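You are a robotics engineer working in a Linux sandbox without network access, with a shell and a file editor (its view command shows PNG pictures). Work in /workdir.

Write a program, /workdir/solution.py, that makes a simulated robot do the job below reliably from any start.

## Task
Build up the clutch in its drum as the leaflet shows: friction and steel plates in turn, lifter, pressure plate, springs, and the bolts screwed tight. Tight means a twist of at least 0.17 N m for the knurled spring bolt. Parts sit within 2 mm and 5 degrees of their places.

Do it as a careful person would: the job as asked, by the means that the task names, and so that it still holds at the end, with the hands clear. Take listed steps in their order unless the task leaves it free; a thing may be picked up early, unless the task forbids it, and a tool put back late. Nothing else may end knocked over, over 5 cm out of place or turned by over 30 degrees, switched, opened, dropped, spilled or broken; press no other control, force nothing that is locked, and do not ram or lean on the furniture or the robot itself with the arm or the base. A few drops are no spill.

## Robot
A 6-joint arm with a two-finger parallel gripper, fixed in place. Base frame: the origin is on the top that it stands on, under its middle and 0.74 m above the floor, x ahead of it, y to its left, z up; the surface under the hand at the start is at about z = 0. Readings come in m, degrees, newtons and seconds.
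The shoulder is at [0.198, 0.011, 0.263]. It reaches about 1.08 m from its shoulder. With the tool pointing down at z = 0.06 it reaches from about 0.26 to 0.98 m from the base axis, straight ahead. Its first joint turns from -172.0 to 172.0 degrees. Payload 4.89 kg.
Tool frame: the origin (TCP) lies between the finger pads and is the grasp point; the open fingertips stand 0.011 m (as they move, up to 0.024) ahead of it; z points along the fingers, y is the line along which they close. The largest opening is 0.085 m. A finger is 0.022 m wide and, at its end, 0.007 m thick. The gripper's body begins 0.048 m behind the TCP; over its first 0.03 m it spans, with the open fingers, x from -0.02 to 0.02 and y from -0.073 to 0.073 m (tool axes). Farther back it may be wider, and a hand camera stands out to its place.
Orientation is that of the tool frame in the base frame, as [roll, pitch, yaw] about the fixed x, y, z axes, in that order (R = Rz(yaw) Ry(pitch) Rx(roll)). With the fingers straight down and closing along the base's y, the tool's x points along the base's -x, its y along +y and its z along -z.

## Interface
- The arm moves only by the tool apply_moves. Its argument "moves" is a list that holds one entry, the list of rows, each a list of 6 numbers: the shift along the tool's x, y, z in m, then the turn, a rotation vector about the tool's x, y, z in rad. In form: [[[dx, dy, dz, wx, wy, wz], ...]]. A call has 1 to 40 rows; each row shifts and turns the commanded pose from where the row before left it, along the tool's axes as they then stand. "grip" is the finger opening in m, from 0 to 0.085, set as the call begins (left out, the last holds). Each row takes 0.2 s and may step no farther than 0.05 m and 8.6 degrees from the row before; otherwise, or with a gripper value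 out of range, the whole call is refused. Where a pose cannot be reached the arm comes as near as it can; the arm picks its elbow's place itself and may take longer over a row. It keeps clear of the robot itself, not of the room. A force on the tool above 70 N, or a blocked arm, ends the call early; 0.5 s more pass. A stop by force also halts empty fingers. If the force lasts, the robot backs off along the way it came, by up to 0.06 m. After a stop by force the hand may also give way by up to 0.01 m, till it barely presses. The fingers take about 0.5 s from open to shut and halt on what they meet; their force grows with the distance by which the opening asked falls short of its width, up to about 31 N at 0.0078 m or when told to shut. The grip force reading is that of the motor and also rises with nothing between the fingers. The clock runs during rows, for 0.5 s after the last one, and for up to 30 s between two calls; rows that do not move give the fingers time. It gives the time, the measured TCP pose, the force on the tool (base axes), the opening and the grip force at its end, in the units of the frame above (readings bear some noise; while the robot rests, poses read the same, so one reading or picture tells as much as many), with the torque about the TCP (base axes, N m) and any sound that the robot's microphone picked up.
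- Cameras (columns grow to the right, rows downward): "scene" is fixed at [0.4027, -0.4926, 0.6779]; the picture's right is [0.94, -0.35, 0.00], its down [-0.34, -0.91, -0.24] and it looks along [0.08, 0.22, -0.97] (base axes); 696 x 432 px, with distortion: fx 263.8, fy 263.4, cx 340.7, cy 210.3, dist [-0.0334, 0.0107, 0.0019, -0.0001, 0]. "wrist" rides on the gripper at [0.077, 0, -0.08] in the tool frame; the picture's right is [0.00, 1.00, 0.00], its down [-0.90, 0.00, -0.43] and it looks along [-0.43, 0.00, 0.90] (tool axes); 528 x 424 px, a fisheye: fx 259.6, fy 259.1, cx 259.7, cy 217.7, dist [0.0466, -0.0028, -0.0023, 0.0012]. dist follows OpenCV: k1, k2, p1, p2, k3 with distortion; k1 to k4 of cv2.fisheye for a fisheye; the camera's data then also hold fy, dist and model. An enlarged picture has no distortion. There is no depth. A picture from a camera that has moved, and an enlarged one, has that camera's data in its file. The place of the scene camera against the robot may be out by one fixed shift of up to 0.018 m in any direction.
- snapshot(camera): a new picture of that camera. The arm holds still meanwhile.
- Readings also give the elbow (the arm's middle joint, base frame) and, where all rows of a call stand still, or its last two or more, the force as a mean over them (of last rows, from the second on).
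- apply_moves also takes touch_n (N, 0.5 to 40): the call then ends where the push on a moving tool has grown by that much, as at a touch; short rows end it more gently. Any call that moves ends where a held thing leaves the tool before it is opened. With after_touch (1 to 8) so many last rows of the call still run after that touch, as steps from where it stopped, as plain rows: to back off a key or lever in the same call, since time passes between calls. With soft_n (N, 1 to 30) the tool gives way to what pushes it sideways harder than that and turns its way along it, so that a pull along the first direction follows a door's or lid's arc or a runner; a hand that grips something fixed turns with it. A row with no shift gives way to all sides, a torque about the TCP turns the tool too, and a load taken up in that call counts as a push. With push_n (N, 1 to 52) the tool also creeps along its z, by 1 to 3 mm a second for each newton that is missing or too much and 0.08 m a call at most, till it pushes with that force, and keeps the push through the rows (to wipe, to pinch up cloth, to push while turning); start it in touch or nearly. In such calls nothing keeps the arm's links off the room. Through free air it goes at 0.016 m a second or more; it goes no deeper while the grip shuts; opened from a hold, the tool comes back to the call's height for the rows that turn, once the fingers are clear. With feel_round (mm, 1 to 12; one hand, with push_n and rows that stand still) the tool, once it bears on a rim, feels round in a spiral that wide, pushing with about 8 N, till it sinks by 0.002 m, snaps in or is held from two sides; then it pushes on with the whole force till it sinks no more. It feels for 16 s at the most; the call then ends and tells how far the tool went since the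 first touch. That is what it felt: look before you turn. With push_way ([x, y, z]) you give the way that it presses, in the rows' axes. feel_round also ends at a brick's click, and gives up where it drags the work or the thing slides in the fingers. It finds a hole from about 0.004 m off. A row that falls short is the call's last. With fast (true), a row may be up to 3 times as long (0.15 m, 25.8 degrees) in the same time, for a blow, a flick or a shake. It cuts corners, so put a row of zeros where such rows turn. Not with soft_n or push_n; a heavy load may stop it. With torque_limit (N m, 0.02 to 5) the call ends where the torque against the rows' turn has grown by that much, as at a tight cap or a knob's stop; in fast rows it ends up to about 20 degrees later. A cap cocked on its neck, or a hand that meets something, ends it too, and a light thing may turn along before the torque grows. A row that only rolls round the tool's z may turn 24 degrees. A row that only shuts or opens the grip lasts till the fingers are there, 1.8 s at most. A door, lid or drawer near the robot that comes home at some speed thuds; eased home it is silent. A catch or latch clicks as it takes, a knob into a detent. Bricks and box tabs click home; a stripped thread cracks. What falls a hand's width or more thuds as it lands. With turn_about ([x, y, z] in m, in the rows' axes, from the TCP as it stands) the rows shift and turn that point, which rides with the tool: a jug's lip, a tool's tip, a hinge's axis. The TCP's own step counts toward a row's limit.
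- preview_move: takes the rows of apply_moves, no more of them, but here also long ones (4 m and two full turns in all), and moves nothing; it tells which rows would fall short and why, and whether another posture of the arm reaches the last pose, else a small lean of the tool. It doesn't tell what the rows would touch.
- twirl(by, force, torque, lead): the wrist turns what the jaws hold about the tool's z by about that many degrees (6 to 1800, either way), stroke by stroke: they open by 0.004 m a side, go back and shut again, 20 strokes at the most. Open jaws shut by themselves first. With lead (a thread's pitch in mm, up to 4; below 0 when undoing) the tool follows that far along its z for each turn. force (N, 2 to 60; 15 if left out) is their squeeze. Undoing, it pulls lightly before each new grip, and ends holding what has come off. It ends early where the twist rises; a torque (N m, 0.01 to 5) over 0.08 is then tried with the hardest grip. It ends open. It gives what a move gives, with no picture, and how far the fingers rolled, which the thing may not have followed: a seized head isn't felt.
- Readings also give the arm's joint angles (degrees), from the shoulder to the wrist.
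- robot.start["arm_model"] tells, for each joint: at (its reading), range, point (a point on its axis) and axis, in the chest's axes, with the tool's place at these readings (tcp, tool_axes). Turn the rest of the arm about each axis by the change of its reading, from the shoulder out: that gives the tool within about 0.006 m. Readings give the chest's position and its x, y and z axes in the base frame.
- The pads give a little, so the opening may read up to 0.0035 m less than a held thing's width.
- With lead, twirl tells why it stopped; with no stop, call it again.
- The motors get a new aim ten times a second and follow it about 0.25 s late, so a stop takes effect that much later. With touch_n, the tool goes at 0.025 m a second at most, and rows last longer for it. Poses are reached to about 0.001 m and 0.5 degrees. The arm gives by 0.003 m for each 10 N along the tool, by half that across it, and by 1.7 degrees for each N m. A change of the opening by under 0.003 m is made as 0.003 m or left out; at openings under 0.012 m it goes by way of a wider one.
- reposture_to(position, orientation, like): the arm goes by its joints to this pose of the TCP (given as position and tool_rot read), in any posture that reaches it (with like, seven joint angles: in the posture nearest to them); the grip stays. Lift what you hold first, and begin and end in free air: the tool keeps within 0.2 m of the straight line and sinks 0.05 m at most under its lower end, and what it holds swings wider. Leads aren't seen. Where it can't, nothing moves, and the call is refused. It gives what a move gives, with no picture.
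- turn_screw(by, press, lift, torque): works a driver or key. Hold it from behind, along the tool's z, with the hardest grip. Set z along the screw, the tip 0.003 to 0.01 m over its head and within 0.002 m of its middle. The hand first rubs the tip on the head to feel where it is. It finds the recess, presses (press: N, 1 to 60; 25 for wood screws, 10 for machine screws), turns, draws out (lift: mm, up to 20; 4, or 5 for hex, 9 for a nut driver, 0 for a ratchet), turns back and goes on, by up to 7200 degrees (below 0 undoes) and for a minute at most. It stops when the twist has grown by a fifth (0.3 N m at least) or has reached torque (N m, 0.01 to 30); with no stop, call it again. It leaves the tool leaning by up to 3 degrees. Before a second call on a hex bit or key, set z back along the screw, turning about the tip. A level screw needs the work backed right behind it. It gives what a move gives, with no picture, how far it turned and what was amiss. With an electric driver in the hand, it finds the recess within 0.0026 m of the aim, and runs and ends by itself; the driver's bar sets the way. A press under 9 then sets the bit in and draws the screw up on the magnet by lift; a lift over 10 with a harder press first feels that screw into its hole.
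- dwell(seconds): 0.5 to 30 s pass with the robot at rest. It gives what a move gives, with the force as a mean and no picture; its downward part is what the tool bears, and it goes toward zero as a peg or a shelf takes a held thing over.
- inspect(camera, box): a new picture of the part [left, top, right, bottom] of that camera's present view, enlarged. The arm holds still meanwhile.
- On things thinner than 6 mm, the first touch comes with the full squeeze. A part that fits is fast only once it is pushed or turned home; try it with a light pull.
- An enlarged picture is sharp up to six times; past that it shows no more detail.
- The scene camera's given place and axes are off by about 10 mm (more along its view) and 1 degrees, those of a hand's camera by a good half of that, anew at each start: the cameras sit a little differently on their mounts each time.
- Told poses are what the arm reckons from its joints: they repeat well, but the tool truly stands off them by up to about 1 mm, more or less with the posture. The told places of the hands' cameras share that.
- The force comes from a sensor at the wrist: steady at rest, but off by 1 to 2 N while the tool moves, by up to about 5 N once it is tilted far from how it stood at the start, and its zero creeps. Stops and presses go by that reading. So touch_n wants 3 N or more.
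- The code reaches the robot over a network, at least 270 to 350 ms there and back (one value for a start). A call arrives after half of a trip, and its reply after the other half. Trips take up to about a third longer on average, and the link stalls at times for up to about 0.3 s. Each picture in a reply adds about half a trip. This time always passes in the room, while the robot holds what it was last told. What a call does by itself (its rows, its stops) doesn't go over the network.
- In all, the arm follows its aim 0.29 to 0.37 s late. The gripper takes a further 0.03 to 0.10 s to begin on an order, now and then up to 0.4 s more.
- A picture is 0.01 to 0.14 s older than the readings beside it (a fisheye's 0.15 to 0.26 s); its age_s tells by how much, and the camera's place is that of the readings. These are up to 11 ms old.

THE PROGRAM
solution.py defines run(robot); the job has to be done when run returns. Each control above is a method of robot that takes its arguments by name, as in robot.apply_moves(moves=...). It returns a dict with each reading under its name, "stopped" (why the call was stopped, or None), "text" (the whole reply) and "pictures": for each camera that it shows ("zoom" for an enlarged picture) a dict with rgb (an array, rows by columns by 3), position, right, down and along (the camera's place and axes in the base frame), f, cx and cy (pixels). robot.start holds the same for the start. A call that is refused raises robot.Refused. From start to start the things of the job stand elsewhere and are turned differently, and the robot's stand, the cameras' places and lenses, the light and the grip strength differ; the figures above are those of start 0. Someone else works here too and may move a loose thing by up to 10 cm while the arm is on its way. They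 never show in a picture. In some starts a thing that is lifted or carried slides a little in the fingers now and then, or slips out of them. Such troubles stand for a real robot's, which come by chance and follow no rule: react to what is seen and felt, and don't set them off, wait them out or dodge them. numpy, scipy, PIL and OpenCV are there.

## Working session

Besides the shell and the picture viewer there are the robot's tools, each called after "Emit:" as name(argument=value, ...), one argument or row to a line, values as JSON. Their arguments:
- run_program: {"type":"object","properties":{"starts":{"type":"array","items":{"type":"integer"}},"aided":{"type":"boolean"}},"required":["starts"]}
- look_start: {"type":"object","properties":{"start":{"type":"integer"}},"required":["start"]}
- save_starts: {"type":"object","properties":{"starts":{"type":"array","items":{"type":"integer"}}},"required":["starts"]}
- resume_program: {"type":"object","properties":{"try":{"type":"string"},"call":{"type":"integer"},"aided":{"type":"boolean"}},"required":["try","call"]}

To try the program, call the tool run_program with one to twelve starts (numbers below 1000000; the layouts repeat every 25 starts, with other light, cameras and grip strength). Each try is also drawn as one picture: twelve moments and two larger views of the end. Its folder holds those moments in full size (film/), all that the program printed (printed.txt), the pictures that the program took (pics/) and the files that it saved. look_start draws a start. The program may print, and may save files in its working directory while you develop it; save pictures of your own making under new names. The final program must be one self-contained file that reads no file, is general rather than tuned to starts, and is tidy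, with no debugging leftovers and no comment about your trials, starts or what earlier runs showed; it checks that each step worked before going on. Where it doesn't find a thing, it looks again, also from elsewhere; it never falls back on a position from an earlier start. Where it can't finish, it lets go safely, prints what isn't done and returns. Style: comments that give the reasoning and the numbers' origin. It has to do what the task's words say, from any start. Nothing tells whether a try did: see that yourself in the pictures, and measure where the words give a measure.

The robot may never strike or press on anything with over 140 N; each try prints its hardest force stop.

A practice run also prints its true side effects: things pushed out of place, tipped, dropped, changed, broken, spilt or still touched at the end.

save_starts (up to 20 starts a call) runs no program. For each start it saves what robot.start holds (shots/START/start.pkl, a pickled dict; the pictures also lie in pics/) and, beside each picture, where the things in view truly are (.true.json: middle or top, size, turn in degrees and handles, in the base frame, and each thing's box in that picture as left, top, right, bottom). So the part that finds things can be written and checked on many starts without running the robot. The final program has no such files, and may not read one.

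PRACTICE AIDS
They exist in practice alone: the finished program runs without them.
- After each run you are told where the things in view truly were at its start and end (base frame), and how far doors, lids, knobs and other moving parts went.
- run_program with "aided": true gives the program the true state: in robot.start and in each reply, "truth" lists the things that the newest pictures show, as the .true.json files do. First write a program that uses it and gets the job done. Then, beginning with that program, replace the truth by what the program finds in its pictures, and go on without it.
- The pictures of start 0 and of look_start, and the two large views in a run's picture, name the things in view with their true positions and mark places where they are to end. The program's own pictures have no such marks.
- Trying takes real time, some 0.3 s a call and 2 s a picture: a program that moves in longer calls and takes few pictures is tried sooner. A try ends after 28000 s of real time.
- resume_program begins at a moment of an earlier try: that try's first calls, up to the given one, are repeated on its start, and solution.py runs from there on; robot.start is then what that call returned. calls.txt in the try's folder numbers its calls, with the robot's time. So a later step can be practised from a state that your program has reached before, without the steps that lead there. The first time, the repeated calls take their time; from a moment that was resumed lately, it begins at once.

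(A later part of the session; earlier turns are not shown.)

```bash
cd /workdir; cat src/00_head.py src/10_body.py
```

```text
"""Builds up the clutch in its drum.

Order (from the leaflet): friction, steel, friction, steel, friction plate, lifter, pressure
plate, three springs, three bolts.

Lengths are in metres and angles in radians unless a name or comment says otherwise. A pose is a
4 x 4 matrix in the base frame. Sizes of the parts and of the hand were measured in enlarged
pictures; where things stand is found anew from the cameras at every start.
"""
import itertools
from collections import namedtuple
from contextlib import suppress
from functools import lru_cache

import cv2
import numpy as np
from scipy import ndimage
from scipy.optimize import least_squares
from scipy.spatial.transform import Rotation

MM = 1e-3
DEG = np.pi / 180
UP = np.array([0.0, 0.0, 1.0])


class Trouble(Exception):
    """A step did not work out; whoever catches it may look again and retry."""


class FellShort(Trouble):
    """The robot would not go all the way, to keep clear of itself."""


class Slipped(Trouble):
    """The robot felt the held part leave the fingers."""


# ------------------------------------------------------------------------------------ geometry

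def unit(v):
    v = np.asarray(v, float)
    return v / np.maximum(np.linalg.norm(v, axis=-1, keepdims=True), 1e-12)


def wrap(angle, period=2 * np.pi):
    return (angle + period / 2) % period - period / 2


def shift(x=0.0, y=0.0, z=0.0):
    pose = np.eye(4)
    pose[:3, 3] = x, y, z
    return pose


def turn(x=0.0, y=0.0, z=0.0):
    """The pose that turns by this rotation vector."""
    pose = np.eye(4)
    pose[:3, :3] = cv2.Rodrigues(np.array([x, y, z], float))[0]
    return pose


def inverse(pose):
    back = np.eye(4)
    back[:3, :3] = pose[:3, :3].T
    back[:3, 3] = -pose[:3, :3].T @ pose[:3, 3]
    return back


def carry(pose, points):
    """Points given in a pose's frame, in the frame that the pose is given in."""
    return np.asarray(points, float) @ pose[:3, :3].T + pose[:3, 3]


def rotvec(pose):
    return Rotation.from_matrix(pose[:3, :3]).as_rotvec()


def blend(a, b, share):
    """The pose that share of the straight way from a to b."""
    pose = a @ turn(*share * rotvec(inverse(a) @ b))
    pose[:3, 3] = a[:3, 3] + share * (b[:3, 3] - a[:3, 3])
    return pose


def apart(a, b):
    """Distance and angle between two poses."""
    return np.linalg.norm(a[:3, 3] - b[:3, 3]), np.linalg.norm(rotvec(inverse(a) @ b))


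def beside(a, b):
    """Level distance between two poses."""
    return np.linalg.norm(a[:2, 3] - b[:2, 3])


def yaw_of(pose):
    return np.arctan2(pose[1, 0] - pose[0, 1], pose[0, 0] + pose[1, 1])


def tilt_of(pose):
    return np.arccos(np.clip(pose[2, 2], -1, 1))


def level(pose):
    return shift(*pose[:3, 3]) @ turn(z=yaw_of(pose))


def along(point, axis):
    """A pose whose z is this axis and whose y is level."""
    heading = np.arctan2(axis[1], axis[0])
    return shift(*point) @ turn(z=heading) @ turn(y=np.arccos(np.clip(axis[2], -1, 1)))


def straight(a, b, step, angle=4 * DEG):
    """Poses on the straight way from a (left out) to b."""
    far, turned = apart(a, b)
    count = max(1, int(np.ceil(max(far / step, turned / angle))))
    return [blend(a, b, (i + 1) / count) for i in range(count)]


def compass(count):
    return np.arange(count) * 2 * np.pi / count


FINGERS_DOWN = turn(y=np.pi)
CORNERS = np.array(list(itertools.product((-1.0, 1.0), repeat=3)))


# ---------------------------------------------------------------------------- the robot's body

OPEN = 85 * MM
PAD_HALF_WIDTH = 11 * MM


def fingertip(gap):
    """How far the fingertips stand ahead of the TCP. Each rides on a 57.5 mm link, which gives
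    the stated 11 mm when open and 24 mm when nearly shut."""
    return np.sqrt((57.5 * MM) ** 2 - (gap / 2 - 5.5 * MM) ** 2) - 33 * MM


def beads(a, b, radius, count):
    """Spheres (x, y, z, radius) in a row from a to b."""
    return np.c_[np.linspace(a, b, count), np.full(count, radius)]


# The hand's body and camera as spheres in the tool frame. The radii hold 3 mm to spare, the camera's
# 8 mm, as its place on the mount varies.
HAND_BODY = np.vstack([beads((0, -22, -70), (0, 22, -70), 24, 3), beads((0, -18, -90), (0, 18, -90), 24, 2),
                       beads((0, 0, -120), (0, 0, -270), 46, 7), beads((-41, -6, -94), (-41, 6, -94), 22, 2),
                       beads((-41, -6, -112), (-41, 6, -112), 22, 2), [55, 0, -113, 16], [80, 0, -97, 28]]) * MM


@lru_cache(64)
def finger_spheres(gap):
    """The fingers' linkages, and their pads. These have to work close to things, so they are given
    by bare points on their outline."""
    tip, half = fingertip(gap) / MM, gap / 2 / MM
    links, pad = [], [beads((-11, half + 3.5, tip), (11, half + 3.5, tip), 0, 5)]
    for y, width, end in ((half, 11, tip), (half + 7, 11, tip), (half + 13, 7, tip - 5.5)):
        pad += [beads((x, y, end), (x, y, tip - 38), 0, 9) for x in (-width, width)]
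        pad.append(beads((-width / 2, y, end), (width / 2, y, end), 0, 3))
    for x in (-7, 7):
        links += [beads((x, half + 7.5, tip - 45), (1.7 * x, 13, -78), 11, 6),
                  beads((x, half + 26, tip - 51), (1.7 * x, 47 + 0.4 * half, -80), 11, 5)]
    return [np.vstack(group) * [MM, side * MM, MM, MM] for group in (links, pad) for side in (-1, 1)]


# A rough hand (fingers, body, camera last), with the berth that the robot keeps from itself.
HAND_BULK = np.vstack([beads((0, -35, -10), (0, 35, -10), 36, 2), beads((0, -45, -60), (0, 45, -60), 42, 2),
                       beads((-8, 0, -100), (0, 0, -220), 58, 3), [80, 0, -97, 34]]) * MM


class Kinematics:
    """Closed-form kinematics of the arm, sized from robot.start. The wrist has two postures: on
    side 1 the hand hangs beyond the forearm's end and reaches far; on side -1 it hangs short of
    it and reaches close to the robot."""

    def __init__(self, start):
        model = start["arm_model"]
        point = np.array(model["point"]) + [0, 0, start["chest position"][2]]
        across = np.array(model["axis"][1])

        def in_plane(v):
            return np.linalg.norm(v - across * (v @ across))

        self.foot = point[0]
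        self.upper = in_plane(point[3] - point[1])
        self.fore = in_plane(point[4] - point[3])
        self.offset = (point[5] - point[0]) @ across
        self.wrist = abs((point[6] - point[5]) @ model["axis"][5])
        self.tool = (np.array(model["tcp"]) - model["point"][5]) @ model["axis"][6]
        # The third listed joint is a dummy. The arm halts 5 degrees short of the stated ranges.
        # Elbow and wrist are also kept from stretching out and from folding onto the arm.
        self.limits = (np.delete(model["range"], 2, 0) + [8, -8]) * DEG
        self.limits[2] = 16 * DEG, 153 * DEG
        self.limits[4] = 18 * DEG, 140 * DEG

    def to_plane(self, q):
        """Joint angles with shoulder, elbow and first wrist joint replaced by the wrist's reach,
        height and pitch: straight lines in these terms make level, predictable paths."""
        c = np.array(q, float)
        bend = c[..., 1] + c[..., 2]
        reach = self.upper * np.sin(c[..., 1]) + self.fore * np.sin(bend)
        height = self.upper * np.cos(c[..., 1]) + self.fore * np.cos(bend)
        c[..., 1], c[..., 2], c[..., 3] = reach, height, bend - c[..., 3]
        return c

    def from_plane(self, c):
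        """The reverse of to_plane; NaN where the wrist is out of reach."""
        q = np.array(c, float)
        cosine = ((q[..., 1] ** 2 + q[..., 2] ** 2 - self.upper ** 2 - self.fore ** 2)
                  / (2 * self.upper * self.fore))
        elbow = np.arccos(np.where(abs(cosine) <= 1, cosine, np.nan))
        shoulder = (np.arctan2(q[..., 1], q[..., 2])
                    - np.arctan2(self.fore * np.sin(elbow), self.upper + self.fore * np.cos(elbow)))
        q[..., 1], q[..., 2], q[..., 3] = shoulder, elbow, shoulder + elbow - q[..., 3]
        return q

    def longest_reach(self, height):
        stretch = self.limits[2, 0] + 0.1 * DEG
        span = self.upper ** 2 + self.fore ** 2 + 2 * self.upper * self.fore * np.cos(stretch)
        return np.sqrt(np.maximum(span - height ** 2, 0))

    @staticmethod
    def _axes(swing, pitch):
        out = np.stack([np.cos(swing), np.sin(swing), 0 * swing], -1)
        sin, cos = np.sin(pitch)[:, None], np.cos(pitch)[:, None]
        return out, np.cross(UP, out), cos * out - sin * UP, -cos * UP - sin * out

    def joints(self, poses, side):
        """Joint angles for each pose; a row of NaN where it is out of reach."""
        poses = np.asarray(poses).reshape(-1, 4, 4)
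        x, z = poses[:, :3, 0], poses[:, :3, 2]
        centre = poses[:, :3, 3] - self.tool * z - self.foot
        ratio = self.offset / np.maximum(np.hypot(centre[:, 0], centre[:, 1]), 1e-6)
        swing = np.arctan2(centre[:, 1], centre[:, 0]) - np.arcsin(np.where(ratio < 0.9, ratio, np.nan))
        out, across, _, _ = self._axes(swing, swing)
        pitch = np.arctan2(-side * (z * out).sum(1), -side * z[:, 2])
        ahead = self._axes(swing, pitch)[2]
        first = centre - self.wrist * ahead
        roll = np.arctan2((np.cross(-ahead, x) * z).sum(1), -(ahead * x).sum(1))
        lean = side * np.arccos(np.clip((z * across).sum(1), -1, 1))
        q = self.from_plane(np.c_[swing, (first * out).sum(1), first[:, 2], pitch, lean, roll])
        q[:, 3] = self.limits[3].mean() + wrap(q[:, 3] - self.limits[3].mean())
        q[~(self.spare(q) >= 0)] = np.nan
        return q

    def spare(self, q):
        """How far the joint that is nearest to a limit still is from it."""
        q = np.where(np.arange(6) == 4, abs(q), q)
        return np.minimum(q - self.limits[:, 0], self.limits[:, 1] - q).min(-1)

    def poses(self, q):
        c = self.to_plane(np.atleast_2d(q))
        out, across, ahead, under = self._axes(c[:, 0], c[:, 3])
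        z = np.sin(c[:, 4:5]) * under + np.cos(c[:, 4:5]) * across
        x = -np.cos(c[:, 5:]) * ahead - np.sin(c[:, 5:]) * np.cross(z, ahead)
        at = (self.foot + c[:, 1:2] * out + c[:, 2:3] * UP + self.offset * across
              + self.wrist * ahead + self.tool * z)
        poses = np.tile(np.eye(4), (len(c), 1, 1))
        poses[:, :3] = np.stack([x, np.cross(z, x), z, at], -1)
        return poses

    def link_spheres(self, q):
        """Spheres round the wrist with half the forearm, round the rest of the arm, and round the
        base and shoulder. The wrist housings are 40 mm in radius and the big joints 60 mm; the
        rest is spare."""
        c = self.to_plane(q)
        out, across, ahead, _ = self._axes(c[:, 0], c[:, 3])
        foot = np.tile(self.foot, (len(q), 1))
        elbow = foot + self.upper * (np.sin(q[:, 1:2]) * out + np.cos(q[:, 1:2]) * UP)
        first = foot + c[:, 1:2] * out + c[:, 2:3] * UP
        second = first + self.offset * across

        def row(a, b, radius, count):
            centres = np.linspace(a, b, count, axis=1)
            return np.concatenate([centres, np.full((len(q), count, 1), radius)], -1)

        side = 0.138 * across
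        groups = ([row((elbow + first) / 2, first, 0.05, 5), row(first - 0.035 * across, second, 0.055, 5),
                   row(second - 0.03 * ahead, second + self.wrist * ahead, 0.055, 4)],
                  [row(foot + side, elbow + side, 0.06, 9), row(elbow, elbow + 1.15 * side, 0.07, 4),
                   row(elbow, (elbow + first) / 2, 0.055, 5)],
                  [row(foot - 0.14 * UP, foot + 0.02 * UP, 0.075, 4), row(foot, foot + 1.15 * side, 0.075, 4)])
        return [np.concatenate(group, 1) for group in groups]


class Solid:
    """An obstacle: a box (half sizes) or a tube (inner and outer radius, half height)."""

    def __init__(self, pose, size, is_tube):
        self.pose, self.size, self.is_tube = pose, np.array(size, float), is_tube
        self.bound = np.linalg.norm(self.size[1:] if is_tube else self.size)

    def distance(self, points):
        """Signed distance from the surface."""
        x, y, z = abs(self.pose[:3, :3].T @ (points.reshape(-1, 3) - self.pose[:3, 3]).T)
        if self.is_tube:
            radius = np.sqrt(x * x + y * y)
            over = np.array([np.maximum(self.size[0] - radius, radius - self.size[1]), z - self.size[2]])
        else:
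            over = np.array([x, y, z]) - self.size[:, None]
        return (np.sqrt((np.maximum(over, 0) ** 2).sum(0)) + np.minimum(over.max(0), 0)).reshape(points.shape[:-1])

    def chord(self, points, eye):
        """How much of the line from each point to the eye runs inside."""
        start = (points - self.pose[:3, 3]) @ self.pose[:3, :3]
        way = (eye - points) @ self.pose[:3, :3] + 1e-12

        def slab(k):
            middle, half = -start[:, k] / way[:, k], self.size[k] / abs(way[:, k])
            return middle - half, middle + half

        def barrel(radius):
            speed = (way[:, :2] ** 2).sum(1)
            middle = -(start[:, :2] * way[:, :2]).sum(1) / speed
            half = np.sqrt(np.maximum(middle ** 2 + (radius ** 2 - (start[:, :2] ** 2).sum(1)) / speed, 0))
            return middle - half, middle + half

        def common(*spans):
            enter, leave = zip(*spans)
            return np.maximum(np.min(leave, 0).clip(0, 1) - np.max(enter, 0).clip(0, 1), 0)

        if not self.is_tube:
            share = common(slab(0), slab(1), slab(2))
        else:
            share = common(slab(2), barrel(self.size[1]))
            if self.size[0] > 0:
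                share -= common(slab(2), barrel(self.size[0]))
        return share * np.linalg.norm(way, axis=1)

    def moved(self, pose):
        return Solid(pose @ self.pose, self.size, self.is_tube)


def box(pose, x, y, z):
    """A box that spans these ranges (mm) in the pose's frame."""
    spans = np.array([x, y, z], float) * MM
    return Solid(pose @ shift(*spans.mean(1)), (spans[:, 1] - spans[:, 0]) / 2, False)


def tube(pose, radius, low, high, bore=None):
    """A cylinder or tube (mm) along the pose's z."""
    size = np.array([-radius if bore is None else bore, radius, (high - low) / 2]) * MM
    return Solid(pose @ shift(z=(low + high) / 2 * MM), size, True)


# The robot's own plate, the pedestal under it and the mast on it.
ROBOT_STAND = [box(np.eye(4), (-115, 160), (-225, 135), (76, 102)), tube(np.eye(4), 135, 0, 80),
               tube(shift(-0.07, -0.17), 35, 100, 1200)]
ROBOT_COLUMN = tube(shift(0.06), 80, 0, 350)
BENCH_TOP = box(np.eye(4), (-3000, 3000), (-3000, 3000), (-500, 0))
# Parts that have not been found yet may stand this high anywhere.
CLUTTER = BENCH_TOP.moved(shift(z=35 * MM))


def room_round(spheres, solids, enough=0.03):
    """The least free distance of each set of spheres (sets x spheres x 4), capped at enough."""
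    centres, radii = spheres[..., :3], spheres[..., 3]
    middle = centres.mean(1)
    extent = (np.linalg.norm(centres - middle[:, None], axis=-1) + radii).max(1)
    room = np.full(len(spheres), enough)
    for solid in solids:
        near = np.flatnonzero((solid.distance(middle) - extent < room) & (room > -3 * MM))
        if len(near):
            room[near] = np.minimum(room[near], (solid.distance(centres[near]) - radii[near]).min(1))
    return room


def clearance(points, solids, enough=0.03):
    """How far each point is from the nearest solid, capped at enough."""
    return room_round(np.pad(np.reshape(points, (-1, 1, 3)), ((0, 0), (0, 0), (0, 1))), solids, enough)


def room_between(these, those):
    far = np.linalg.norm(these[:, :, None, :3] - those[:, None, :, :3], axis=-1)
    return (far - these[:, :, None, 3] - those[:, None, :, 3]).min((1, 2))


def place_spheres(poses, spheres):
    centres = spheres[:, :3] @ poses[:, :3, :3].transpose(0, 2, 1) + poses[:, None, :3, 3]
    return np.concatenate([centres, np.broadcast_to(spheres[:, 3:], centres.shape[:2] + (1,))], -1)
```

```bash
cd /workdir; cat src/20_arm.py; cat dev/mock.py
```

```text
# -------------------------------------------------------------------------------------- motion

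class Arm:
    """Moves the arm along checked paths and keeps track of its commanded pose."""

    def __init__(self, robot):
        self.robot = robot
        self.kin = Kinematics(robot.start)
        self.note(robot.start)
        self.opening = min(self.gap, OPEN)

    def note(self, reply):
        self.reply = reply
        self.aim = self.pose = shift(*reply["position"])
        self.pose[:3, :3] = Rotation.from_euler("xyz", reply["tool_rot"], degrees=True).as_matrix()
        self.q = np.delete(reply["joint angles"], 2) * DEG
        self.side = np.sign(self.q[4])
        self.gap = reply["finger_gap"]
        self.force = np.array(reply.get("mean force", reply["contact_force"]))

    def room(self, poses, q, gap, solids, load=None, enough=0.03):
        """The free distance round arm, hand and load (spheres in the tool frame) at each pose;
        -1 where the pose is out of reach."""
        room = np.where(np.isfinite(q).all(1), enough, -1.0)
        live = np.flatnonzero(room > 0)
        if len(live):
            outer, upper, base = self.kin.link_spheres(q[live])
            inner = np.concatenate([upper, base], 1)
            bulk = place_spheres(poses[live], HAND_BULK)
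            # Within 20 mm of itself the arm may halt a little short, so that room counts for a quarter.
            own = room_between(bulk, inner)
            room[live] = np.min([np.maximum(own - 0.015, own / 4 + 0.5 * MM), room_between(outer[:, 4::2], inner) - 0.015,
                                 room_between(bulk[:, -1:], outer[:, :8]) + 0.012,
                                 room_round(np.concatenate([outer, upper], 1), solids, enough)], 0)
        for group in [HAND_BODY] + finger_spheres(gap) + ([] if load is None else [load]):
            live = np.flatnonzero(room > -3 * MM)
            if len(live):
                room[live] = np.minimum(room[live], room_round(place_spheres(poses[live], group), solids, enough))
        return room

    def follow(self, poses, grip=None, **options):
        """Runs through the poses, one row each. Returns why the arm stopped early, or None."""
        if grip is not None:
            self.opening = options["grip"] = float(np.clip(grip, 0, OPEN))
        for first in range(0, len(poses), 40):
            batch = poses[first:first + 40]
            steps = [inverse(a) @ b for a, b in zip([self.aim] + batch, batch)]
            rows = [[*map(float, step[:3, 3]), *map(float, rotvec(step))] for step in steps]
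            self.note(self.robot.apply_moves(moves=[rows], **options))
            options.pop("grip", None)
            if any(key.startswith("out of reach") for key in self.reply):
                raise FellShort("the arm fell short of a pose")
            if "left the tool" in (self.reply["stopped"] or ""):
                raise Slipped("the part left the fingers")
            if self.reply["stopped"]:
                return self.reply["stopped"]
            self.aim = batch[-1]
        return None

    def glide(self, poses, grip=None):
        """A move through free air. At its end the arm stands where it is commanded, give or take
        half a millimetre, so the reading is used to keep the reckoned command from drifting."""
        stopped = self.follow(poses + poses[-1:] * 2, grip)
        if stopped:
            raise Trouble(stopped)
        far, turned = apart(self.aim, self.pose)
        self.aim = blend(self.aim, self.pose, 1.0 if far > 3 * MM or turned > 1.5 * DEG else 0.3)

    def line(self, pose, step=0.01):
        self.glide(straight(self.aim, pose, step))

    def roll_to(self, angle, grip=None):
        """Turns the last joint alone to this angle."""
        by = angle - self.q[5]
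        self.glide([self.aim @ turn(z=part) for part in np.linspace(0, by, 2 + int(abs(by) / (20 * DEG)))[1:]], grip)

    def feel(self, way, force=4.0, step=1.5 * MM):
        """Shifts the tool by this vector unless it meets something first; tells whether it did."""
        return bool(self.follow(straight(self.aim, shift(*way) @ self.aim, step), touch_n=force))

    def rest(self, rows=2, grip=None):
        self.follow([self.aim] * rows, grip)

    def settle(self, pose, tolerance=0.3 * MM):
        """Nudges the tool onto the pose: single moves end up to 1 mm and half a degree off."""
        for _ in range(5):
            far, turned = apart(self.pose, pose)
            if far < tolerance and turned < 0.6 * DEG:
                break
            nudged = blend(self.pose, pose, 0.75) @ inverse(self.pose) @ self.aim
            self.follow(straight(self.aim, nudged, 5 * MM) + [nudged])

    def route(self, start, end, gap, solids, load):
        """Tool poses on a free path between two sets of joint angles; None if none is found.
        A way is a row of points in the terms of Kinematics.to_plane."""
        kin, ends = self.kin, np.array([start, end])
        tcp = kin.poses(ends)[:, :3, 3]
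        end_room = self.room(kin.poses(ends), ends, gap, solids, load)

        def is_free(way):
            if not (kin.spare(kin.from_plane(way)) >= min(kin.spare(start), 0) - DEG).all():
                return False
            q = self._even_steps(way)
            poses = kin.poses(q)
            # 20 mm of room on the way; less only close to an end that has less itself.
            from_ends = np.linalg.norm(poses[:, None, :3, 3] - tcp, axis=-1)
            need = np.minimum((np.minimum(end_room, 0.012) - MM + 0.1 * from_ends).min(1), 0.02)
            return (self.room(poses, q, gap, solids, load) >= need).all()

        a, b = kin.to_plane(ends)
        ways = itertools.chain(filter(is_free, self._arches(a, b, *tcp[:, 2])), self._detours(a, b, is_free))
        return next((kin.poses(self._even_steps(way)) for way in ways), None)

    def _arches(self, a, b, first_height, last_height):
        """Ways up, across and down again. The low ones come first, so that a load that slips has not
        far to fall."""
        kin, share = self.kin, np.linspace(0, 1, 41)
        for height, bulge in itertools.product((0, 0.07, 0.1, 0.13, 0.17, 0.23, 0.3, 0.38),
                                               (0, 0.08, -0.08, 0.18, -0.2)):
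            across = np.linspace(a, b, len(share))
            wanted = np.maximum(np.linspace(first_height, last_height, len(share)), height)
            at_shoulder_height = across * [1, 0, 0, 1, 1, 1] + [0, 0.5, 0, 0, 0, 0]
            across[:, 2] = wanted - kin.poses(kin.from_plane(at_shoulder_height))[:, 2, 3]
            across[:, 1] += bulge * abs(np.sin(np.pi * share)) ** 0.5
            across[:, 1] = np.minimum(across[:, 1], kin.longest_reach(across[:, 2]))
            yield np.vstack([np.linspace(a, across[0], 12), across, np.linspace(across[-1], b, 12)])

    @staticmethod
    def _detours(a, b, is_free):
        """For the tight spots: grows a tree of free legs from either end, by chance, and joins them."""
        chance, stride = np.random.default_rng(0), np.array([0.15, 0.06, 0.06, 0.25, 0.25, 0.35])
        trees = [a[None]], [b[None]]
        for order in (1, -1) * 200:
            own, other = trees[::order]
            way = own[chance.integers(len(own))]
            tip = way[-1] + chance.uniform(0, 0.4) * (other[0][0] - way[-1]) + chance.normal(size=6) * stride
            leg = np.linspace(way[-1], tip, 12)
            if is_free(leg):
                own.append(np.vstack([way, leg]))
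                nearest = min(other, key=lambda branch: np.linalg.norm((branch[-1] - tip) / stride))
                bridge = np.linspace(tip, nearest[-1], 30)
                if is_free(bridge):
                    yield np.vstack([own[-1], bridge, nearest[::-1]])[::order]

    def _even_steps(self, way):
        """Joint angles along a way in rows of at most 35 mm and 7 degrees, eased in and out."""
        q = self.kin.from_plane(way)
        poses = self.kin.poses(q)
        turns = Rotation.from_matrix(poses[:, :3, :3])
        cost = np.max([np.linalg.norm(np.diff(poses[:, :3, 3], axis=0), axis=1) / 0.035,
                       (turns[:-1].inv() * turns[1:]).magnitude() / (7 * DEG),
                       abs(np.diff(q, axis=0)).max(1) / (9 * DEG)], 0)
        done = np.r_[0, np.cumsum(cost + 1e-9)]
        pace = np.r_[0.3, 0.65, np.ones(max(0, int(np.ceil(done[-1] - 1.9)))), 0.65, 0.3]
        marks = np.r_[0, np.cumsum(pace)] * done[-1] / pace.sum()
        return self.kin.from_plane(np.stack([np.interp(marks, done, column) for column in way.T], 1))

    def _take(self, route, goal, grip=None):
        """The model is a little off the readings; that is faded out so that both ends are exact."""
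        start, end = inverse(route[0]) @ self.aim, inverse(route[-1]) @ goal
        self.glide([route[i] @ blend(start, end, i / (len(route) - 1)) for i in range(1, len(route))], grip)

    def _gates(self, end, *bulk):
        """Free places to take the wrist to its other side, on the way to these joint angles. With the
        hand held level that is a small swing of one joint."""
        for height, share, reach in itertools.product((0.02, 0.1, 0.25), (0.5, 0, 1), (0.45, 0.35, 0.6)):
            swing, *_, roll = self.q + share * (end - self.q)
            gate = self.kin.from_plane([[swing, reach, height, 90 * DEG, self.side * lean * DEG, roll]
                                        for lean in range(20, -21, -10)])
            if self.room(self.kin.poses(gate), gate, *bulk).min() > 0.028:
                yield gate[0], gate[-1]

    def _change_side(self, end, *bulk):
        """Changes the wrist's side, which rows cannot command, if there is a way on from there."""
        for before, after in itertools.islice(self._gates(end, *bulk), 3):
            route = self.route(self.q, before, *bulk)
            if route is not None and self.route(after, end, *bulk) is not None:
                self._take(route, route[-1])
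                pose = self.kin.poses(after)[0]
                angles = Rotation.from_matrix(pose[:3, :3]).as_euler("xyz", degrees=True)
                self.note(self.robot.reposture_to(position=pose[:3, 3].tolist(), orientation=angles.tolist(),
                                                  like=np.insert(after / DEG, 2, 0).tolist()))
                return

    def travel(self, goal, side, solids, grip=None, load=None):
        """Goes to the goal through free air; tells whether it got there."""
        end, bulk = self.kin.joints(goal, side)[0], (max(self.gap, grip or 0), solids, load)
        if not np.isfinite(end).all():
            return False
        if side != self.side:
            self._change_side(end, *bulk)
        route = self.route(self.q, end, *bulk) if side == self.side else None
        if route is not None:
            with suppress(FellShort):
                self._take(route, goal, grip)
                return True
        return False
# whole job on a kinematic mock; layouts from old survey data (number) or from a run folder
exec(open('/workdir/dev/data.py').read())
import traceback
KK=dict(fri=FRICTION,ste=STEEL,pre=PRESSURE,lif=LIFTER,spr=SPRING,bol=BOLT)
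VERB=os.environ.get('V')
def say(*a): pass
def P(T): return f"({T[0,3]/MM:.0f} {T[1,3]/MM:.0f} {T[2,3]/MM:.0f} t{tilt_of(T)/DEG:.0f})"
class Mock:
    class Refused(Exception): pass
    def __init__(s,start):
        s.start=start; a=Arm(s); s.kin=a.kin; s.pose=a.pose; s.side=a.side; s.gap=a.gap; s.t=0; s.turns=0; s.flips=0
    def rep(s,**k):
        lim=s.kin.limits.copy(); s.kin.limits+=np.array([-3,3])*DEG
        q=s.kin.joints(s.pose,s.side)[0]; s.kin.limits=lim
        assert np.isfinite(q).all(),'unreachable'
        return dict(dict(stopped=None,t=s.t,position=s.pose[:3,3].tolist(),tool_rot=Rotation.from_matrix(s.pose[:3,:3]).as_euler('xyz',degrees=True),contact_force=[0,0,0],ft_torque=[0,0,0.3*(s.gap<0.03)],finger_gap=s.gap,finger_force=0,**{'joint angles':np.insert(q/DEG,2,0)}),**k)
    def apply_moves(s,moves,grip=None,**k):
        assert 1<=len(moves[0])<=40
        for r in moves[0]:
            roll=np.linalg.norm(r[:5])<1e-9
            assert np.linalg.norm(r[:3])<=0.05 and np.linalg.norm(r[3:])<=(24 if roll else 8.6)*DEG,r
            s.pose=s.pose@shift(*r[:3])@turn(*r[3:]); s.t+=0.2
        s.t+=1
        if grip is not None: s.gap=grip if grip else (J.grip.width if J.held else 0.024)
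        return s.rep()
    def reposture_to(s,position,orientation,like):
        s.pose=shift(*position); s.pose[:3,:3]=Rotation.from_euler('xyz',orientation,degrees=True).as_matrix(); s.side=np.sign(like[5]); s.flips+=1; s.t+=3
        return s.rep()
    def twirl(s,by,**k):
        s.turns+=by/360; stop=s.turns>6; s.t+=by/13
        if stop: s.turns=0
        return s.rep(stopped='rose' if stop else None,strokes=1,**{'fingers rolled':by})
def survey(b):
    b.arm.line(shift(z=max(0.34-b.arm.pose[2,3],0))@b.arm.pose,0.02)
    if S.isdigit():
        s=int(S); F={**pickle.load(open('dev/fx0.pkl','rb')),**pickle.load(open('dev/fx1.pkl','rb'))}[s]
        b.drum,b.leaflet,b.fixtures=CAL[s][0],F[0],dict(zip(LOW_FIXTURES,F[1:]))
        b.loose=[Part(KK[k],b.at_rest(KK[k],o['P'])) for k in KK for o in pickle.load(open(f'dev/loc_{k}.pkl','rb')) if o['s']==s]
    else:
        L=pickle.load(open(S+'/L.pkl','rb')); b.drum,b.leaflet,b.fixtures=L['drum'],L['leaflet'],{LOW_FIXTURES[i]:p for i,p in L['fixtures'].items()}
        parts=next((e['parts'] for e in L['L'] if 'confirm' in e.get('by',[])),L['parts'])
        b.loose=[Part(KK[n[:3]],p) for n,p,f in parts]
    lf,b.leaflet=b.leaflet,None; b.hover(b.drum[:3,3],0); b.leaflet=lf
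    OUT.append(f'low{[int(b.arm.side) for _ in b.turn_over(b.drum[:3,3],0.15)]}')
    print('  missing',[k.name for k in KINDS if b.missing(k)]) if len(b.loose)<13 else 0
def review(b):
    m=b.drum[:3,3]+0.085*UP; E=[]
    for _ in range(2):
        assert b.camera.go_see(m,0.17,b.solids(),UP,E); E.append((b.arm.pose@b.camera.mount)[:3,3]-m)
    return []
_lose=Job.lose
def lose(j,part):
    _lose(j,part); j.strays.pop(); part.pose=j.bench.at_rest(part.kind,shift(z=-SPREAD_RISE*bool(j.grip and j.grip.squeeze and 0))@part.pose); j.bench.loose.append(part)
def search(b,kind):
    p=Part(kind[0],b.drum); p.pose=next(b.parking(p))[0]; b.loose.append(p)
_take=Job.take
ln=lambda T:int(round(np.arccos(-T[2,2].clip(-1,1))/DEG))
def take(j,part,m):
    aside=traceback.extract_stack()[-2].name=='lay_aside'
    if VERB or aside or m.cost>2.5: OUT.append(f"{'*' if aside else ''}{part.kind.name[:3]}{P(part.pose)} {m.cost:.1f} w{m.grip.width/MM:.0f} {ln(m.pick.tool)}/{ln(m.place.tool)}")
    _take(j,part,m)
_go=Job.go_to
def go_to(j,reach,gap=None):
    try: _go(j,reach,gap)
    except Trouble:
        if not os.environ.get('D'): raise
        a=j.arm; load = None if j.held is None else place_spheres(inverse(j.grip.pose)[None], j.held.kind.spheres)[0]
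        goal=shift(*reach.way*RUN_IN)@reach.tool; e=a.kin.joints(goal,reach.side)[0]; W=j.bench.solids(); g=max(a.gap,gap or 0)
        print('NOWAY',j.held and j.held.kind.name,P(a.pose),(a.q/DEG).round(),'->',P(goal),(e/DEG).round(),'gap',g)
        ends=np.array([a.q,e]); print(' end room',a.room(a.kin.poses(ends),ends,g,W,load)/MM)
        c=a.kin.to_plane(ends)
        for k in (0,1):
            w=np.tile(c[k],(8,1)); w[:,2]+=np.arange(8)*0.03; q=a.kin.from_plane(w); print(' up',(a.room(a.kin.poses(q),q,g,W,load)/MM).round(),(a.kin.spare(q)/DEG).round())
        for up in (0,0.1,0.2):
            w=np.linspace(c[0],c[1],14); w[:,2]+=up; q=a.kin.from_plane(w); print(' across',up,(a.room(a.kin.poses(q),q,g,W,load)/MM).round(),(a.room(a.kin.poses(q),q,g,[],load)/MM).round(),(a.kin.spare(q)/DEG).min().round())
        raise SystemError
Job.go_to=go_to; Bench.look_in=lambda b:0; Bench.sits=lambda *a:False; Bench.drift=lambda *a:np.eye(4); Bench.shoot_drum=lambda b:0
Bench.survey,Bench.review,Bench.confirm,Bench.search,Job.check_hold,Job.lose,Job.take=survey,review,lambda *a:True,search,lambda j:None,lose,take
for S in sys.argv[1:]:
    n=int(S.split('start')[-1])%25; OUT=[]; t=time.time()
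    R=Mock(pickle.load(open(f'shots/{n}/start.pkl','rb'))); J=Job(R)
    try: J.work(); J.stand_clear()
    except SystemError: pass
    except Exception: traceback.print_exc(limit=-4)
    print(S,'undone',len(J.undone()),'t',round(R.t),'flips',R.flips,'cpu',round(time.time()-t),'MB',__import__('resource').getrusage(0).ru_maxrss//1000,' | '.join(OUT),flush=True)
```

```bash
cd /workdir; cat src/80_job.py
```

```text
# ------------------------------------------------------------------------------------- the job

# A bolt's head stands this high once the thread is run down; the thread is M6, of 1 mm pitch.
BOLT_HOME = 82.1 * MM
# 0.17 N m is asked for; a reading may be off by 0.01 N m.
TIGHT = 0.18
# Spread fingers come forward by up to this much as they close.
SPREAD_RISE = 3.5 * MM
# The fingertips reach 3 mm below the middle of a bolt's head, which keeps them above the boss.
HEAD_GRIP = pinch(FINGERS_DOWN, 24, 3, 0)
# Open fingertips 3 mm over two teeth of a steel plate.
PRESS_GRIP = pinch(FINGERS_DOWN, 85, -4, 0, play=0)
# Where a part that has missed its way in is tried next: mm along the pads, where it may have slid,
# mm across them, and degrees.
PECKS = [(0, 0, 0), (0, 0, 4), (0, 0, -4), (1.5, 0, 0), (-1.5, 0, 0), (0, 1.4, 0), (0, -1.4, 0), (3, 0, 0), (-3, 0, 0),
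         (1.8, 1.6, 0), (-1.8, -1.6, 0), (1.8, -1.6, 0), (-1.8, 1.6, 0), (4.5, 0, 0), (-4.5, 0, 0),
         (0, 2.8, 0), (0, -2.8, 0)]


class Seat:
    """Where a part belongs. At the height mouth it meets the rim of what it goes into, if it misses;
    from the height drop down it is guided well enough to be let go. Heights are in mm over the bench."""

    def __init__(self, kind, foot, height, mouth, drop):
        self.kind, self.pose = kind, foot @ shift(z=height * MM)
        self.mouth, self.drop = foot[2, 3] + mouth * MM, foot[2, 3] + drop * MM
        self.part, self.tight = None, False
        self.tries = self.twists = 0


def leaflet_steps(drum):
    """The seats in the leaflet's order."""
    return ([Seat(FRICTION, drum, 42, 73.5, 66.5), Seat(STEEL, drum, 45, 73, 65), Seat(FRICTION, drum, 47.2, 73.5, 66.5),
             Seat(STEEL, drum, 50, 73, 65), Seat(FRICTION, drum, 52.5, 73.5, 66.5),
             Seat(LIFTER, drum, 53.8, 64.2, 59), Seat(PRESSURE, drum, 61, 80.4, 63)]
            + [Seat(SPRING, drum @ post, 61.5, 78.4, 71) for post in POSTS]
            + [Seat(BOLT, drum @ post, 88.5, 103.5, 88.5) for post in POSTS])


def at_height(pose, height):
    return shift(z=height - pose[2, 3]) @ pose


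class Job:
    """held is the part in the fingers, grip the grip on it as last seen, and way_out the pose in
    free air to go back to while the fingers are down among things. reach is the one in use."""

    def __init__(self, robot):
        self.robot = robot
        self.arm = Arm(robot)
        self.camera = Camera(self.arm)
        self.bench = Bench(self.arm, self.camera)
        self.held = self.grip = self.way_out = self.reach = None
        self.seats, self.strays, self.failed = [], [], []
        self.surveys, self.reviewed = 0, True

    def empty_seats(self):
        return [seat for seat in self.seats if seat.part not in self.bench.fitted]

    def work(self):
        """Always does the first thing that is not done yet, clearing up after each mishap."""
        for _ in range(25):
            try:
                while self.step():
                    pass
                return
            except (Trouble, self.robot.Refused) as trouble:
                print(f"Setback: {trouble}.")
                if isinstance(trouble, Slipped) and self.held:
                    self.lose(self.held)
                elif self.reach:
                    self.failed.append(self.reach)

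    def step(self):
        """Does one more thing; tells whether there was one left that is worth a try."""
        if not self.seats:
            self.surveys += 1
            if self.surveys > 3:
                return False
            self.bench.survey()
            self.seats = leaflet_steps(self.bench.drum)
        self.reach = None
        self.recover()
        for seat in self.empty_seats()[:1]:
            seat.tries += 1
            if seat.tries <= 10:
                self.fill(seat)
            return seat.tries <= 10
        # All three bolts are started before any is tightened.
        for seat in self.seats:
            if seat.kind is BOLT and not seat.tight and seat.twists < 3:
                seat.twists += 1
                self.tighten(seat)
                return True
        return False

    def lose(self, part):
        """Notes that a part has to be looked for again, beginning where it last was."""
        if part is self.held:
            part.pose, self.held = self.in_hand(), None
        for parts in (self.bench.loose, self.bench.fitted):
            parts[:] = [other for other in parts if other is not part]
        self.strays.append(part)

    def recover(self):
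        """Gets back to an empty hand in free air, with every part accounted for."""
        self.back_out()
        if self.held:
            self.set_down()
        while self.strays or not self.reviewed:
            if self.strays:
                part = self.strays.pop()
                height = min(part.centre[2], self.seat_for(part).drop if self.bench.in_drum(part) else 0.016)
                self.bench.find_again(part.kind, np.r_[part.centre[:2], height])
                # A part that stays unseen might lie in the drum, in the way of the next one.
                self.bench.search([] if self.strays else [part.kind])
            else:
                amiss = self.bench.review()
                self.reviewed = not amiss
                for part in amiss:
                    print(f"Setback: a {part.kind.name} is not in its place.")
                    self.lose(part)

    # ---- choosing what to do

    def seat_for(self, part):
        return next(seat for seat in self.empty_seats() if seat.kind is part.kind)

    def site(self, part, pose, grips, **role):
        return Site(self.arm, part.kind, pose, grips, self.bench.solids(part), self.failed, **role)

    def own_site(self, part, grips):
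        return self.site(part, part.pose, grips, taking=True, seat=self.bench.in_drum(part))

    def seat_site(self, part):
        seat = self.seat_for(part)
        return self.site(part, at_height(seat.pose, seat.drop), part.kind.grips, seat=True)

    def plan(self, part):
        return plan_move(self.own_site(part, part.kind.grips), self.seat_site(part))

    def fill(self, seat):
        """Fits the handiest part for this seat, or does what makes that possible."""
        bench, kind = self.bench, seat.kind
        # A part may be in its place after all; on the three posts, in any order.
        for empty, part in itertools.product(self.empty_seats() if kind in (SPRING, BOLT) else [seat], bench.loose):
            if part.kind is empty.kind and part.kind.agrees(part.pose, empty.pose):
                return self.note_fitted(part, empty)
        parts = [part for part in bench.loose if part.kind is kind]
        for part in parts:
            if kind is STEEL and beside(part.pose, seat.pose) < 4 * MM and part.centre[2] < seat.drop:
                self.coax(part, seat)
                return self.note_fitted(part, seat)
        # Whatever else has fallen into the drum comes out first; so does a bolt, which may hide its spring.
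        if any(self.lay_aside(part) for part in bench.loose if bench.in_drum(part) and (part not in parts or kind is BOLT)):
            return None
        if not parts:
            # A spring that has slipped out of the fingers may have dropped into its cup.
            part = Part(kind, seat.pose)
            return self.note_fitted(part, seat) if kind is SPRING and bench.sits(part, bench.look_in()) else bench.search([kind])
        free = [part for part in parts if not bench.blocker(part)]
        plans = [(move, part) for part in free for move in [self.plan(part)] if move]
        move, part = min(plans, key=lambda plan: plan[0].cost, default=(None, None))
        if move is None:
            # A part that lies badly is laid somewhere better; else whatever is in its way is.
            neighbours = [other for other in bench.loose for part in parts if other is bench.blocker(part)
                          or other.kind.small and 0 < beside(other.pose, part.pose) < kind.size + 0.04]
            if not any(self.lay_aside(part) for part in free + neighbours):
                for part in dict.fromkeys(parts + neighbours):
                    self.lose(part)
                raise Trouble(f"no way to take hold of a {kind.name}")
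        elif not self.lay_aside(part, move.cost - 0.7):
            self.take(part, move)
            self.put(at_height(seat.pose, seat.drop), seat)

    def note_fitted(self, part, seat):
        """Counts the part as fitted, until the look that is now due says otherwise."""
        if part in self.bench.loose:
            self.bench.loose.remove(part)
        self.bench.fitted.append(part)
        part.pose, seat.part, seat.tight, self.reviewed = seat.pose, part, False, False

    def lay_aside(self, part, limit=np.inf):
        """Lays the part where it can be taken well, if both moves together cost less than the limit."""
        kind = part.kind
        if limit < 2:
            return False
        here, seat = self.own_site(part, kind.all_grips), self.seat_site(part)
        for poses in itertools.islice(self.bench.parking(part), 4):
            options = []
            for pose in poses:
                onward = plan_move(self.site(part, pose, kind.grips, taking=True), seat)
                move = onward and plan_move(here, self.site(part, pose, kind.all_grips))
                if move:
                    options.append((move.cost + onward.cost, move, pose))
            cost, move, pose = min(options, key=lambda option: option[0], default=(np.inf, None, None))
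            if cost < limit:
                self.take(part, move)
                self.put(pose)
                return True
        return False

    # ---- taking and putting

    def in_hand(self):
        return self.arm.pose @ inverse(self.grip.pose)

    def go_to(self, reach, gap=None):
        """Travels to the start of the straight way in."""
        load = None if self.held is None else place_spheres(inverse(self.grip.pose)[None], self.held.kind.spheres)[0]
        self.reach = reach
        if not self.arm.travel(shift(*reach.way * RUN_IN) @ reach.tool, reach.side, self.bench.solids(), gap, load):
            raise Trouble("no free way for the arm")

    def go_in(self, reach, grip):
        """Feels its way in; tells whether it came near enough for a grip."""
        arm, near, end = self.arm, 9 * MM, SPREAD_RISE if grip.squeeze else 0
        self.way_out = arm.aim
        arm.settle(shift(*reach.way * RUN_IN) @ reach.tool, 0.7 * MM)
        met = arm.feel(reach.way * (near - RUN_IN), step=2.5 * MM)
        if not met:
            arm.settle(shift(*reach.way * near) @ reach.tool)
            met = arm.feel(reach.way * (end - near))
        return (arm.pose - reach.tool)[:3, 3] @ reach.way - end < (2.5 if met else 5) * MM

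    def back_out(self):
        if self.way_out is not None:
            # 15 N is far more than any part weighs, so that much means a snag.
            if self.arm.feel((self.way_out - self.arm.aim)[:3, 3], 15, 4 * MM):
                if self.held:
                    self.let_go()
                raise Trouble("the hand snagged on its way out")
            self.way_out = None

    def let_go(self):
        self.lose(self.held)
        self.arm.rest(4, self.grip.release)

    def take(self, part, move):
        arm, grip, name = self.arm, move.grip, part.kind.name
        self.go_to(move.pick, grip.entry)
        if not self.bench.confirm(part):
            self.lose(part)
            raise Trouble(f"a {name} is not where it was seen")
        self.reviewed &= not self.bench.in_drum(part)
        arrived, rise = self.go_in(move.pick, grip), 0
        if arrived and grip.squeeze:
            arm.rest(4, grip.width - 1.5 * MM)
            met = arm.feel((move.pick.tool - arm.pose)[2, 3] * UP, step=0.7 * MM)
            arrived = (arm.pose - move.pick.tool)[2, 3] < (1 if met else 1.8) * MM
            rise = fingertip(grip.width) - fingertip(OPEN)
        if not arrived:
            self.lose(part)
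            arm.rest(4, grip.entry)
            raise Trouble(f"the fingers met something on the way to a {name}")
        # The fingers centre the part between them; along them it stays where it lay.
        miss = carry(inverse(move.pick.tool), arm.pose[:3, 3])
        self.held, self.grip = part, grip._replace(pose=grip.pose @ shift(miss[0], 0, miss[2] + rise))
        self.bench.loose.remove(part)
        arm.rest(4, grip.squeeze)
        # Spread fingers give at their joints, so their gap tells nothing.
        if not grip.squeeze and not -4 * MM < arm.gap - grip.width < 2.5 * MM:
            self.let_go()
            raise Trouble(f"the fingers did not get hold of a {name}")
        self.back_out()
        self.check_hold()

    def check_hold(self):
        """Looks at the part in the fingers. It is taken to sit as it was gripped, unless it fits the
        picture clearly better slid or turned. One picture tells how far off a small thing is only to
        2 mm, so each millimetre along the line of sight has to earn another half per cent of support."""
        kind = self.held.kind
        view = self.camera.shoot(self.in_hand()[:3, 3], kind.size + 0.015)
        hold = inverse(self.grip.pose)
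        view.pose, view.hand, view.target = self.camera.mount, hand_blocks(np.eye(4), self.arm.gap), hold[:3, 3]
        sight = turn(y=np.arctan2(*(hold[:3, 3] - view.eye)[::2]))
        firm = fit(kind.shape, hold, [view], 1.5 * MM, (0.3, 0.1, 0.1, 0.5, 0.5, 0.5), frame=sight)
        slides = itertools.product((0, 4, -4), [0], (0, 2.5, -2.5, 5, -5) if kind.small else [0])
        starts = ([shift(*sight[:3, :3] @ slide * MM) @ hold for slide in slides]
                  + [hold @ turn(z=spin * DEG) for spin in (-14, -7, 7, 14) if kind is PRESSURE])
        give = (4, 0.1, 0.15, 0.5, 4, 0.5) if kind.small else (4, 0.2, 2, 5, 5, 5)
        poses = np.array([firm] + [fit(kind.shape, start, [view], 3 * MM, give, frame=sight) for start in starts])
        shares = np.array([support(kind.shape, pose, [view], slack=0.6 * MM) for pose in poses])
        doubt = np.where(kind.small, 0.15 + 0.005 * abs((poses[1:] - hold)[:, :3, 3] @ sight[:3, 2]) / MM, 0.02)
        best = np.argmax(shares - np.r_[0, doubt])
        say('    hold', np.round(shares[[0, best]], 2), ((poses[best] - hold)[:3, 3] / MM).round(1), (rotvec(poses[best] @ inverse(hold)) / DEG).round(), truth_err(kind, self.arm.pose @ hold), truth_err(kind, self.arm.pose @ poses[best]), P(self.arm.pose @ poses[best])); LOG[-1].update(hold=hold, kind=kind.name)
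        if shares[best] < (0.3 if kind.small else 0.55):
            self.back_down()
            raise Trouble(f"the {kind.name} is not seen in the fingers")
        self.grip = self.grip._replace(pose=inverse(poses[best]))

    def back_down(self):
        """Lowers whatever may be in the fingers till it touches or nearly does, and lets go."""
        arm = self.arm
        self.way_out = arm.aim
        drops = np.arange(0, 0.4, 2 * MM)
        poses = np.array([shift(z=-drop) @ arm.pose for drop in drops])
        room = arm.room(poses, arm.kin.joints(poses, arm.side), self.grip.release, self.bench.solids())
        arm.feel(-UP * drops[max((room < 3 * MM).argmax() - 1, 0)], step=3 * MM)
        self.let_go()

    def reach_for(self, pose, seat=False):
        """How to bring the part to the pose, as it now sits in the fingers; None if that is not possible."""
        for more in np.arange(4) * MM:
            grip = self.grip._replace(berth=min(self.grip.berth, 0))
            reach = self.site(self.held, shift(z=more) @ pose, [grip], seat=seat).reach(0, self.arm.side)
            if reach:
                return reach
        return None

    def put(self, pose, seat=None):
        """Brings the held part to the pose and lets go."""
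        for arrived in (False, True):
            if arrived:
                self.check_hold()
            reach = self.reach_for(pose, bool(seat))
            if reach is None:
                raise Trouble(f"the {self.held.kind.name} has shifted too far in the fingers")
            self.go_to(reach)
        if seat:
            self.insert(reach, seat)
            self.note_fitted(self.held, seat)
            self.held = None
            self.arm.rest(4, self.grip.release)
        else:
            self.go_in(reach, self.grip)
            self.let_go()
        self.back_out()

    def set_down(self):
        self.held.pose = self.in_hand()
        for poses in itertools.islice(self.bench.parking(self.held), 3):
            options = [(reach.cost, pose) for pose in poses for reach in [self.reach_for(pose)] if reach]
            if options:
                return self.put(min(options, key=lambda option: option[0])[1])
        return self.back_down()

    def insert(self, reach, seat):
        """Lowers the part into its seat, as deep as the fingers have room. Where it lands on a rim
        instead, it is lifted a little and tried again close by."""
        arm = self.arm
        self.way_out, self.reviewed = arm.aim, False
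        upright = reach.tool @ inverse(self.grip.pose)
        drift = self.bench.drift(self.bench.shoot_drum(), seat.kind.shape.at(self.in_hand()))
        across = unit(reach.tool[:3, 1] * [1, 1, 0])
        # The part may have slid up in the fingers unseen, so the way goes on below the seat.
        heights = np.arange(upright[2, 3], seat.pose[2, 3] - 8 * MM, -0.5 * MM)
        tools = np.array([at_height(upright, height) @ self.grip.pose for height in heights])
        room = arm.room(tools, arm.kin.joints(tools, arm.side), self.grip.release, self.bench.solids())
        lowest = heights[np.cumprod(room[1:] > 1.5 * MM).sum()]
        above = seat.mouth + 5 * MM
        arm.line(at_height(upright, above) @ self.grip.pose, 5 * MM)
        for x, y, spin in (peck for peck in PECKS if not (seat.kind.small and peck[2])):
            aside = drift @ shift(*(x * np.cross(across, UP) + y * across) * MM)
            arm.settle(aside @ at_height(upright, above) @ turn(z=spin * DEG) @ self.grip.pose)
            # A part that rubs on its way in stops the move too; it goes on under a firmer push.
            for force in (4, 7, 7, 7):
                before = self.in_hand()[2, 3]
                met = arm.feel((lowest - before) * UP, force)
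                if not met or self.in_hand()[2, 3] < seat.drop + 1.5 * MM:
                    return
                if self.in_hand()[2, 3] > before - 0.7 * MM:
                    break
            above = self.in_hand()[2, 3] + 4 * MM
            if arm.feel(4 * MM * UP, 5) and seat.kind is BOLT:
                return  # It resists a pull, so its thread has caught.
        raise Trouble(f"the {seat.kind.name} does not go in")

    def approach(self, part, grip):
        """Brings the empty fingers straight down to a part in the drum."""
        reach = self.site(part, level(part.pose), [grip], seat=True).reach(0, self.arm.side)
        if reach is None:
            raise Trouble(f"the hand does not get at the {part.kind.name}")
        self.go_to(reach, grip.entry)
        self.reviewed = False
        return reach, self.go_in(reach, grip)

    def coax(self, plate, seat):
        """A steel plate that lies on top of the hub's splines leaves no room for a grip. Two
        fingertips press on it and steer it round till it drops."""
        arm = self.arm
        self.approach(plate, PRESS_GRIP)
        arm.feel(-6 * MM * UP)
        home = shift(*(seat.pose - plate.pose)[:2, 3]) @ arm.aim
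        amiss = wrap(yaw_of(plate.pose) - yaw_of(seat.pose), 45 * DEG)
        # The plate follows the fingertips only about half of the way.
        stops = [arm.aim] + [home @ turn(z=spin) for spin in (amiss, 3 * amiss + 5 * DEG, 3 * amiss - 10 * DEG, amiss)]
        arm.follow([arm.aim] * 5 + [pose for a, b in zip(stops, stops[1:]) for pose in straight(a, b, MM, 1.5 * DEG)],
                   push_n=8)

    # ---- the bolts

    def tighten(self, seat):
        """Runs a bolt down by its knurled head, from straight above, and tightens it."""
        arm, bolt = self.arm, seat.part
        reach, arrived = self.approach(bolt, HEAD_GRIP)
        if not arrived:
            raise Trouble("the fingers met something on the way to a bolt's head")
        roll, home = arm.q[5], self.bench.drum[2, 3] + BOLT_HOME
        # It takes six turns; the rest is for a thread that is slow to catch.
        for turns in (3, 2, 2, 1, 1):
            arm.note(self.robot.twirl(by=360 * turns, force=15, torque=TIGHT, lead=1))
            say('      twirl', arm.reply["fingers rolled"], arm.reply["strokes"], round((arm.q[5] - roll) / DEG), arm.reply["stopped"])
            stiff = arm.reply["stopped"]
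            bolt.pose = at_height(bolt.pose, max(bolt.centre[2] - arm.reply["fingers rolled"] / 360 * MM, home))
            arm.roll_to(roll, HEAD_GRIP.entry)
            arm.settle(at_height(reach.tool, (bolt.pose @ HEAD_GRIP.pose)[2, 3]), 0.8 * MM)
            if stiff and self.twist():
                bolt.pose, seat.tight = at_height(bolt.pose, home), True
                return
        raise Trouble("a bolt does not get tight")

    def twist(self):
        """Turns the bolt on with the hardest grip till the pads slip, as twirl stops at the first peak
        of the torque. Tells whether the bolt has twice stood the twist asked for with the hand at rest;
        it takes several readings, for the hand often eases off as it halts."""
        arm, borne = self.arm, []
        for strokes in ([240], [20] * 12):
            arm.roll_to(min(arm.q[5], arm.kin.limits[5, 1] - sum(strokes) * DEG))
            idle = arm.reply["ft_torque"][2]
            arm.rest(4, 0)
            for stroke in strokes:
                arm.follow([arm.aim @ turn(z=angle * DEG) for angle in (*range(18, stroke, 20), stroke)])
                borne.append(arm.reply["ft_torque"][2] - idle)
                tight = len(borne) > 3 and sorted(borne)[-2] >= TIGHT
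                if tight:
                    break
            say('      tw', np.round(borne, 2), arm.force, arm.reply['finger_force'])
            arm.rest(4, HEAD_GRIP.entry)
        return tight

    # ---- the end

    def stand_clear(self):
        """Ends with an empty hand, well above the bench."""
        for step in (self.back_out, self.back_out, lambda: self.held and self.set_down(),
                     lambda: self.held and self.back_down(), self.back_out):
            with suppress(Trouble, self.robot.Refused):
                step()
        with suppress(Trouble, self.robot.Refused):
            if self.seats:
                self.camera.go_see(self.bench.drum[:3, 3], 0.34, self.bench.solids())

    def undone(self):
        todo = ([f"fitting a {seat.kind.name}" for seat in self.empty_seats()]
                + ["tightening a bolt" for seat in self.seats if seat.kind is BOLT and not seat.tight])
        return todo if self.seats else ["all of the clutch"]


def run(robot):
    job = Job(robot)
    try:
        job.work()
    except Exception as error:  # Whatever went wrong, the hand still has to let go safely.
        print(f"Stopped: {error!r}.")
    job.stand_clear()
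    print(f"Not done: {', '.join(job.undone())}." if job.undone() else "The clutch is built up and its bolts are tight.")
```

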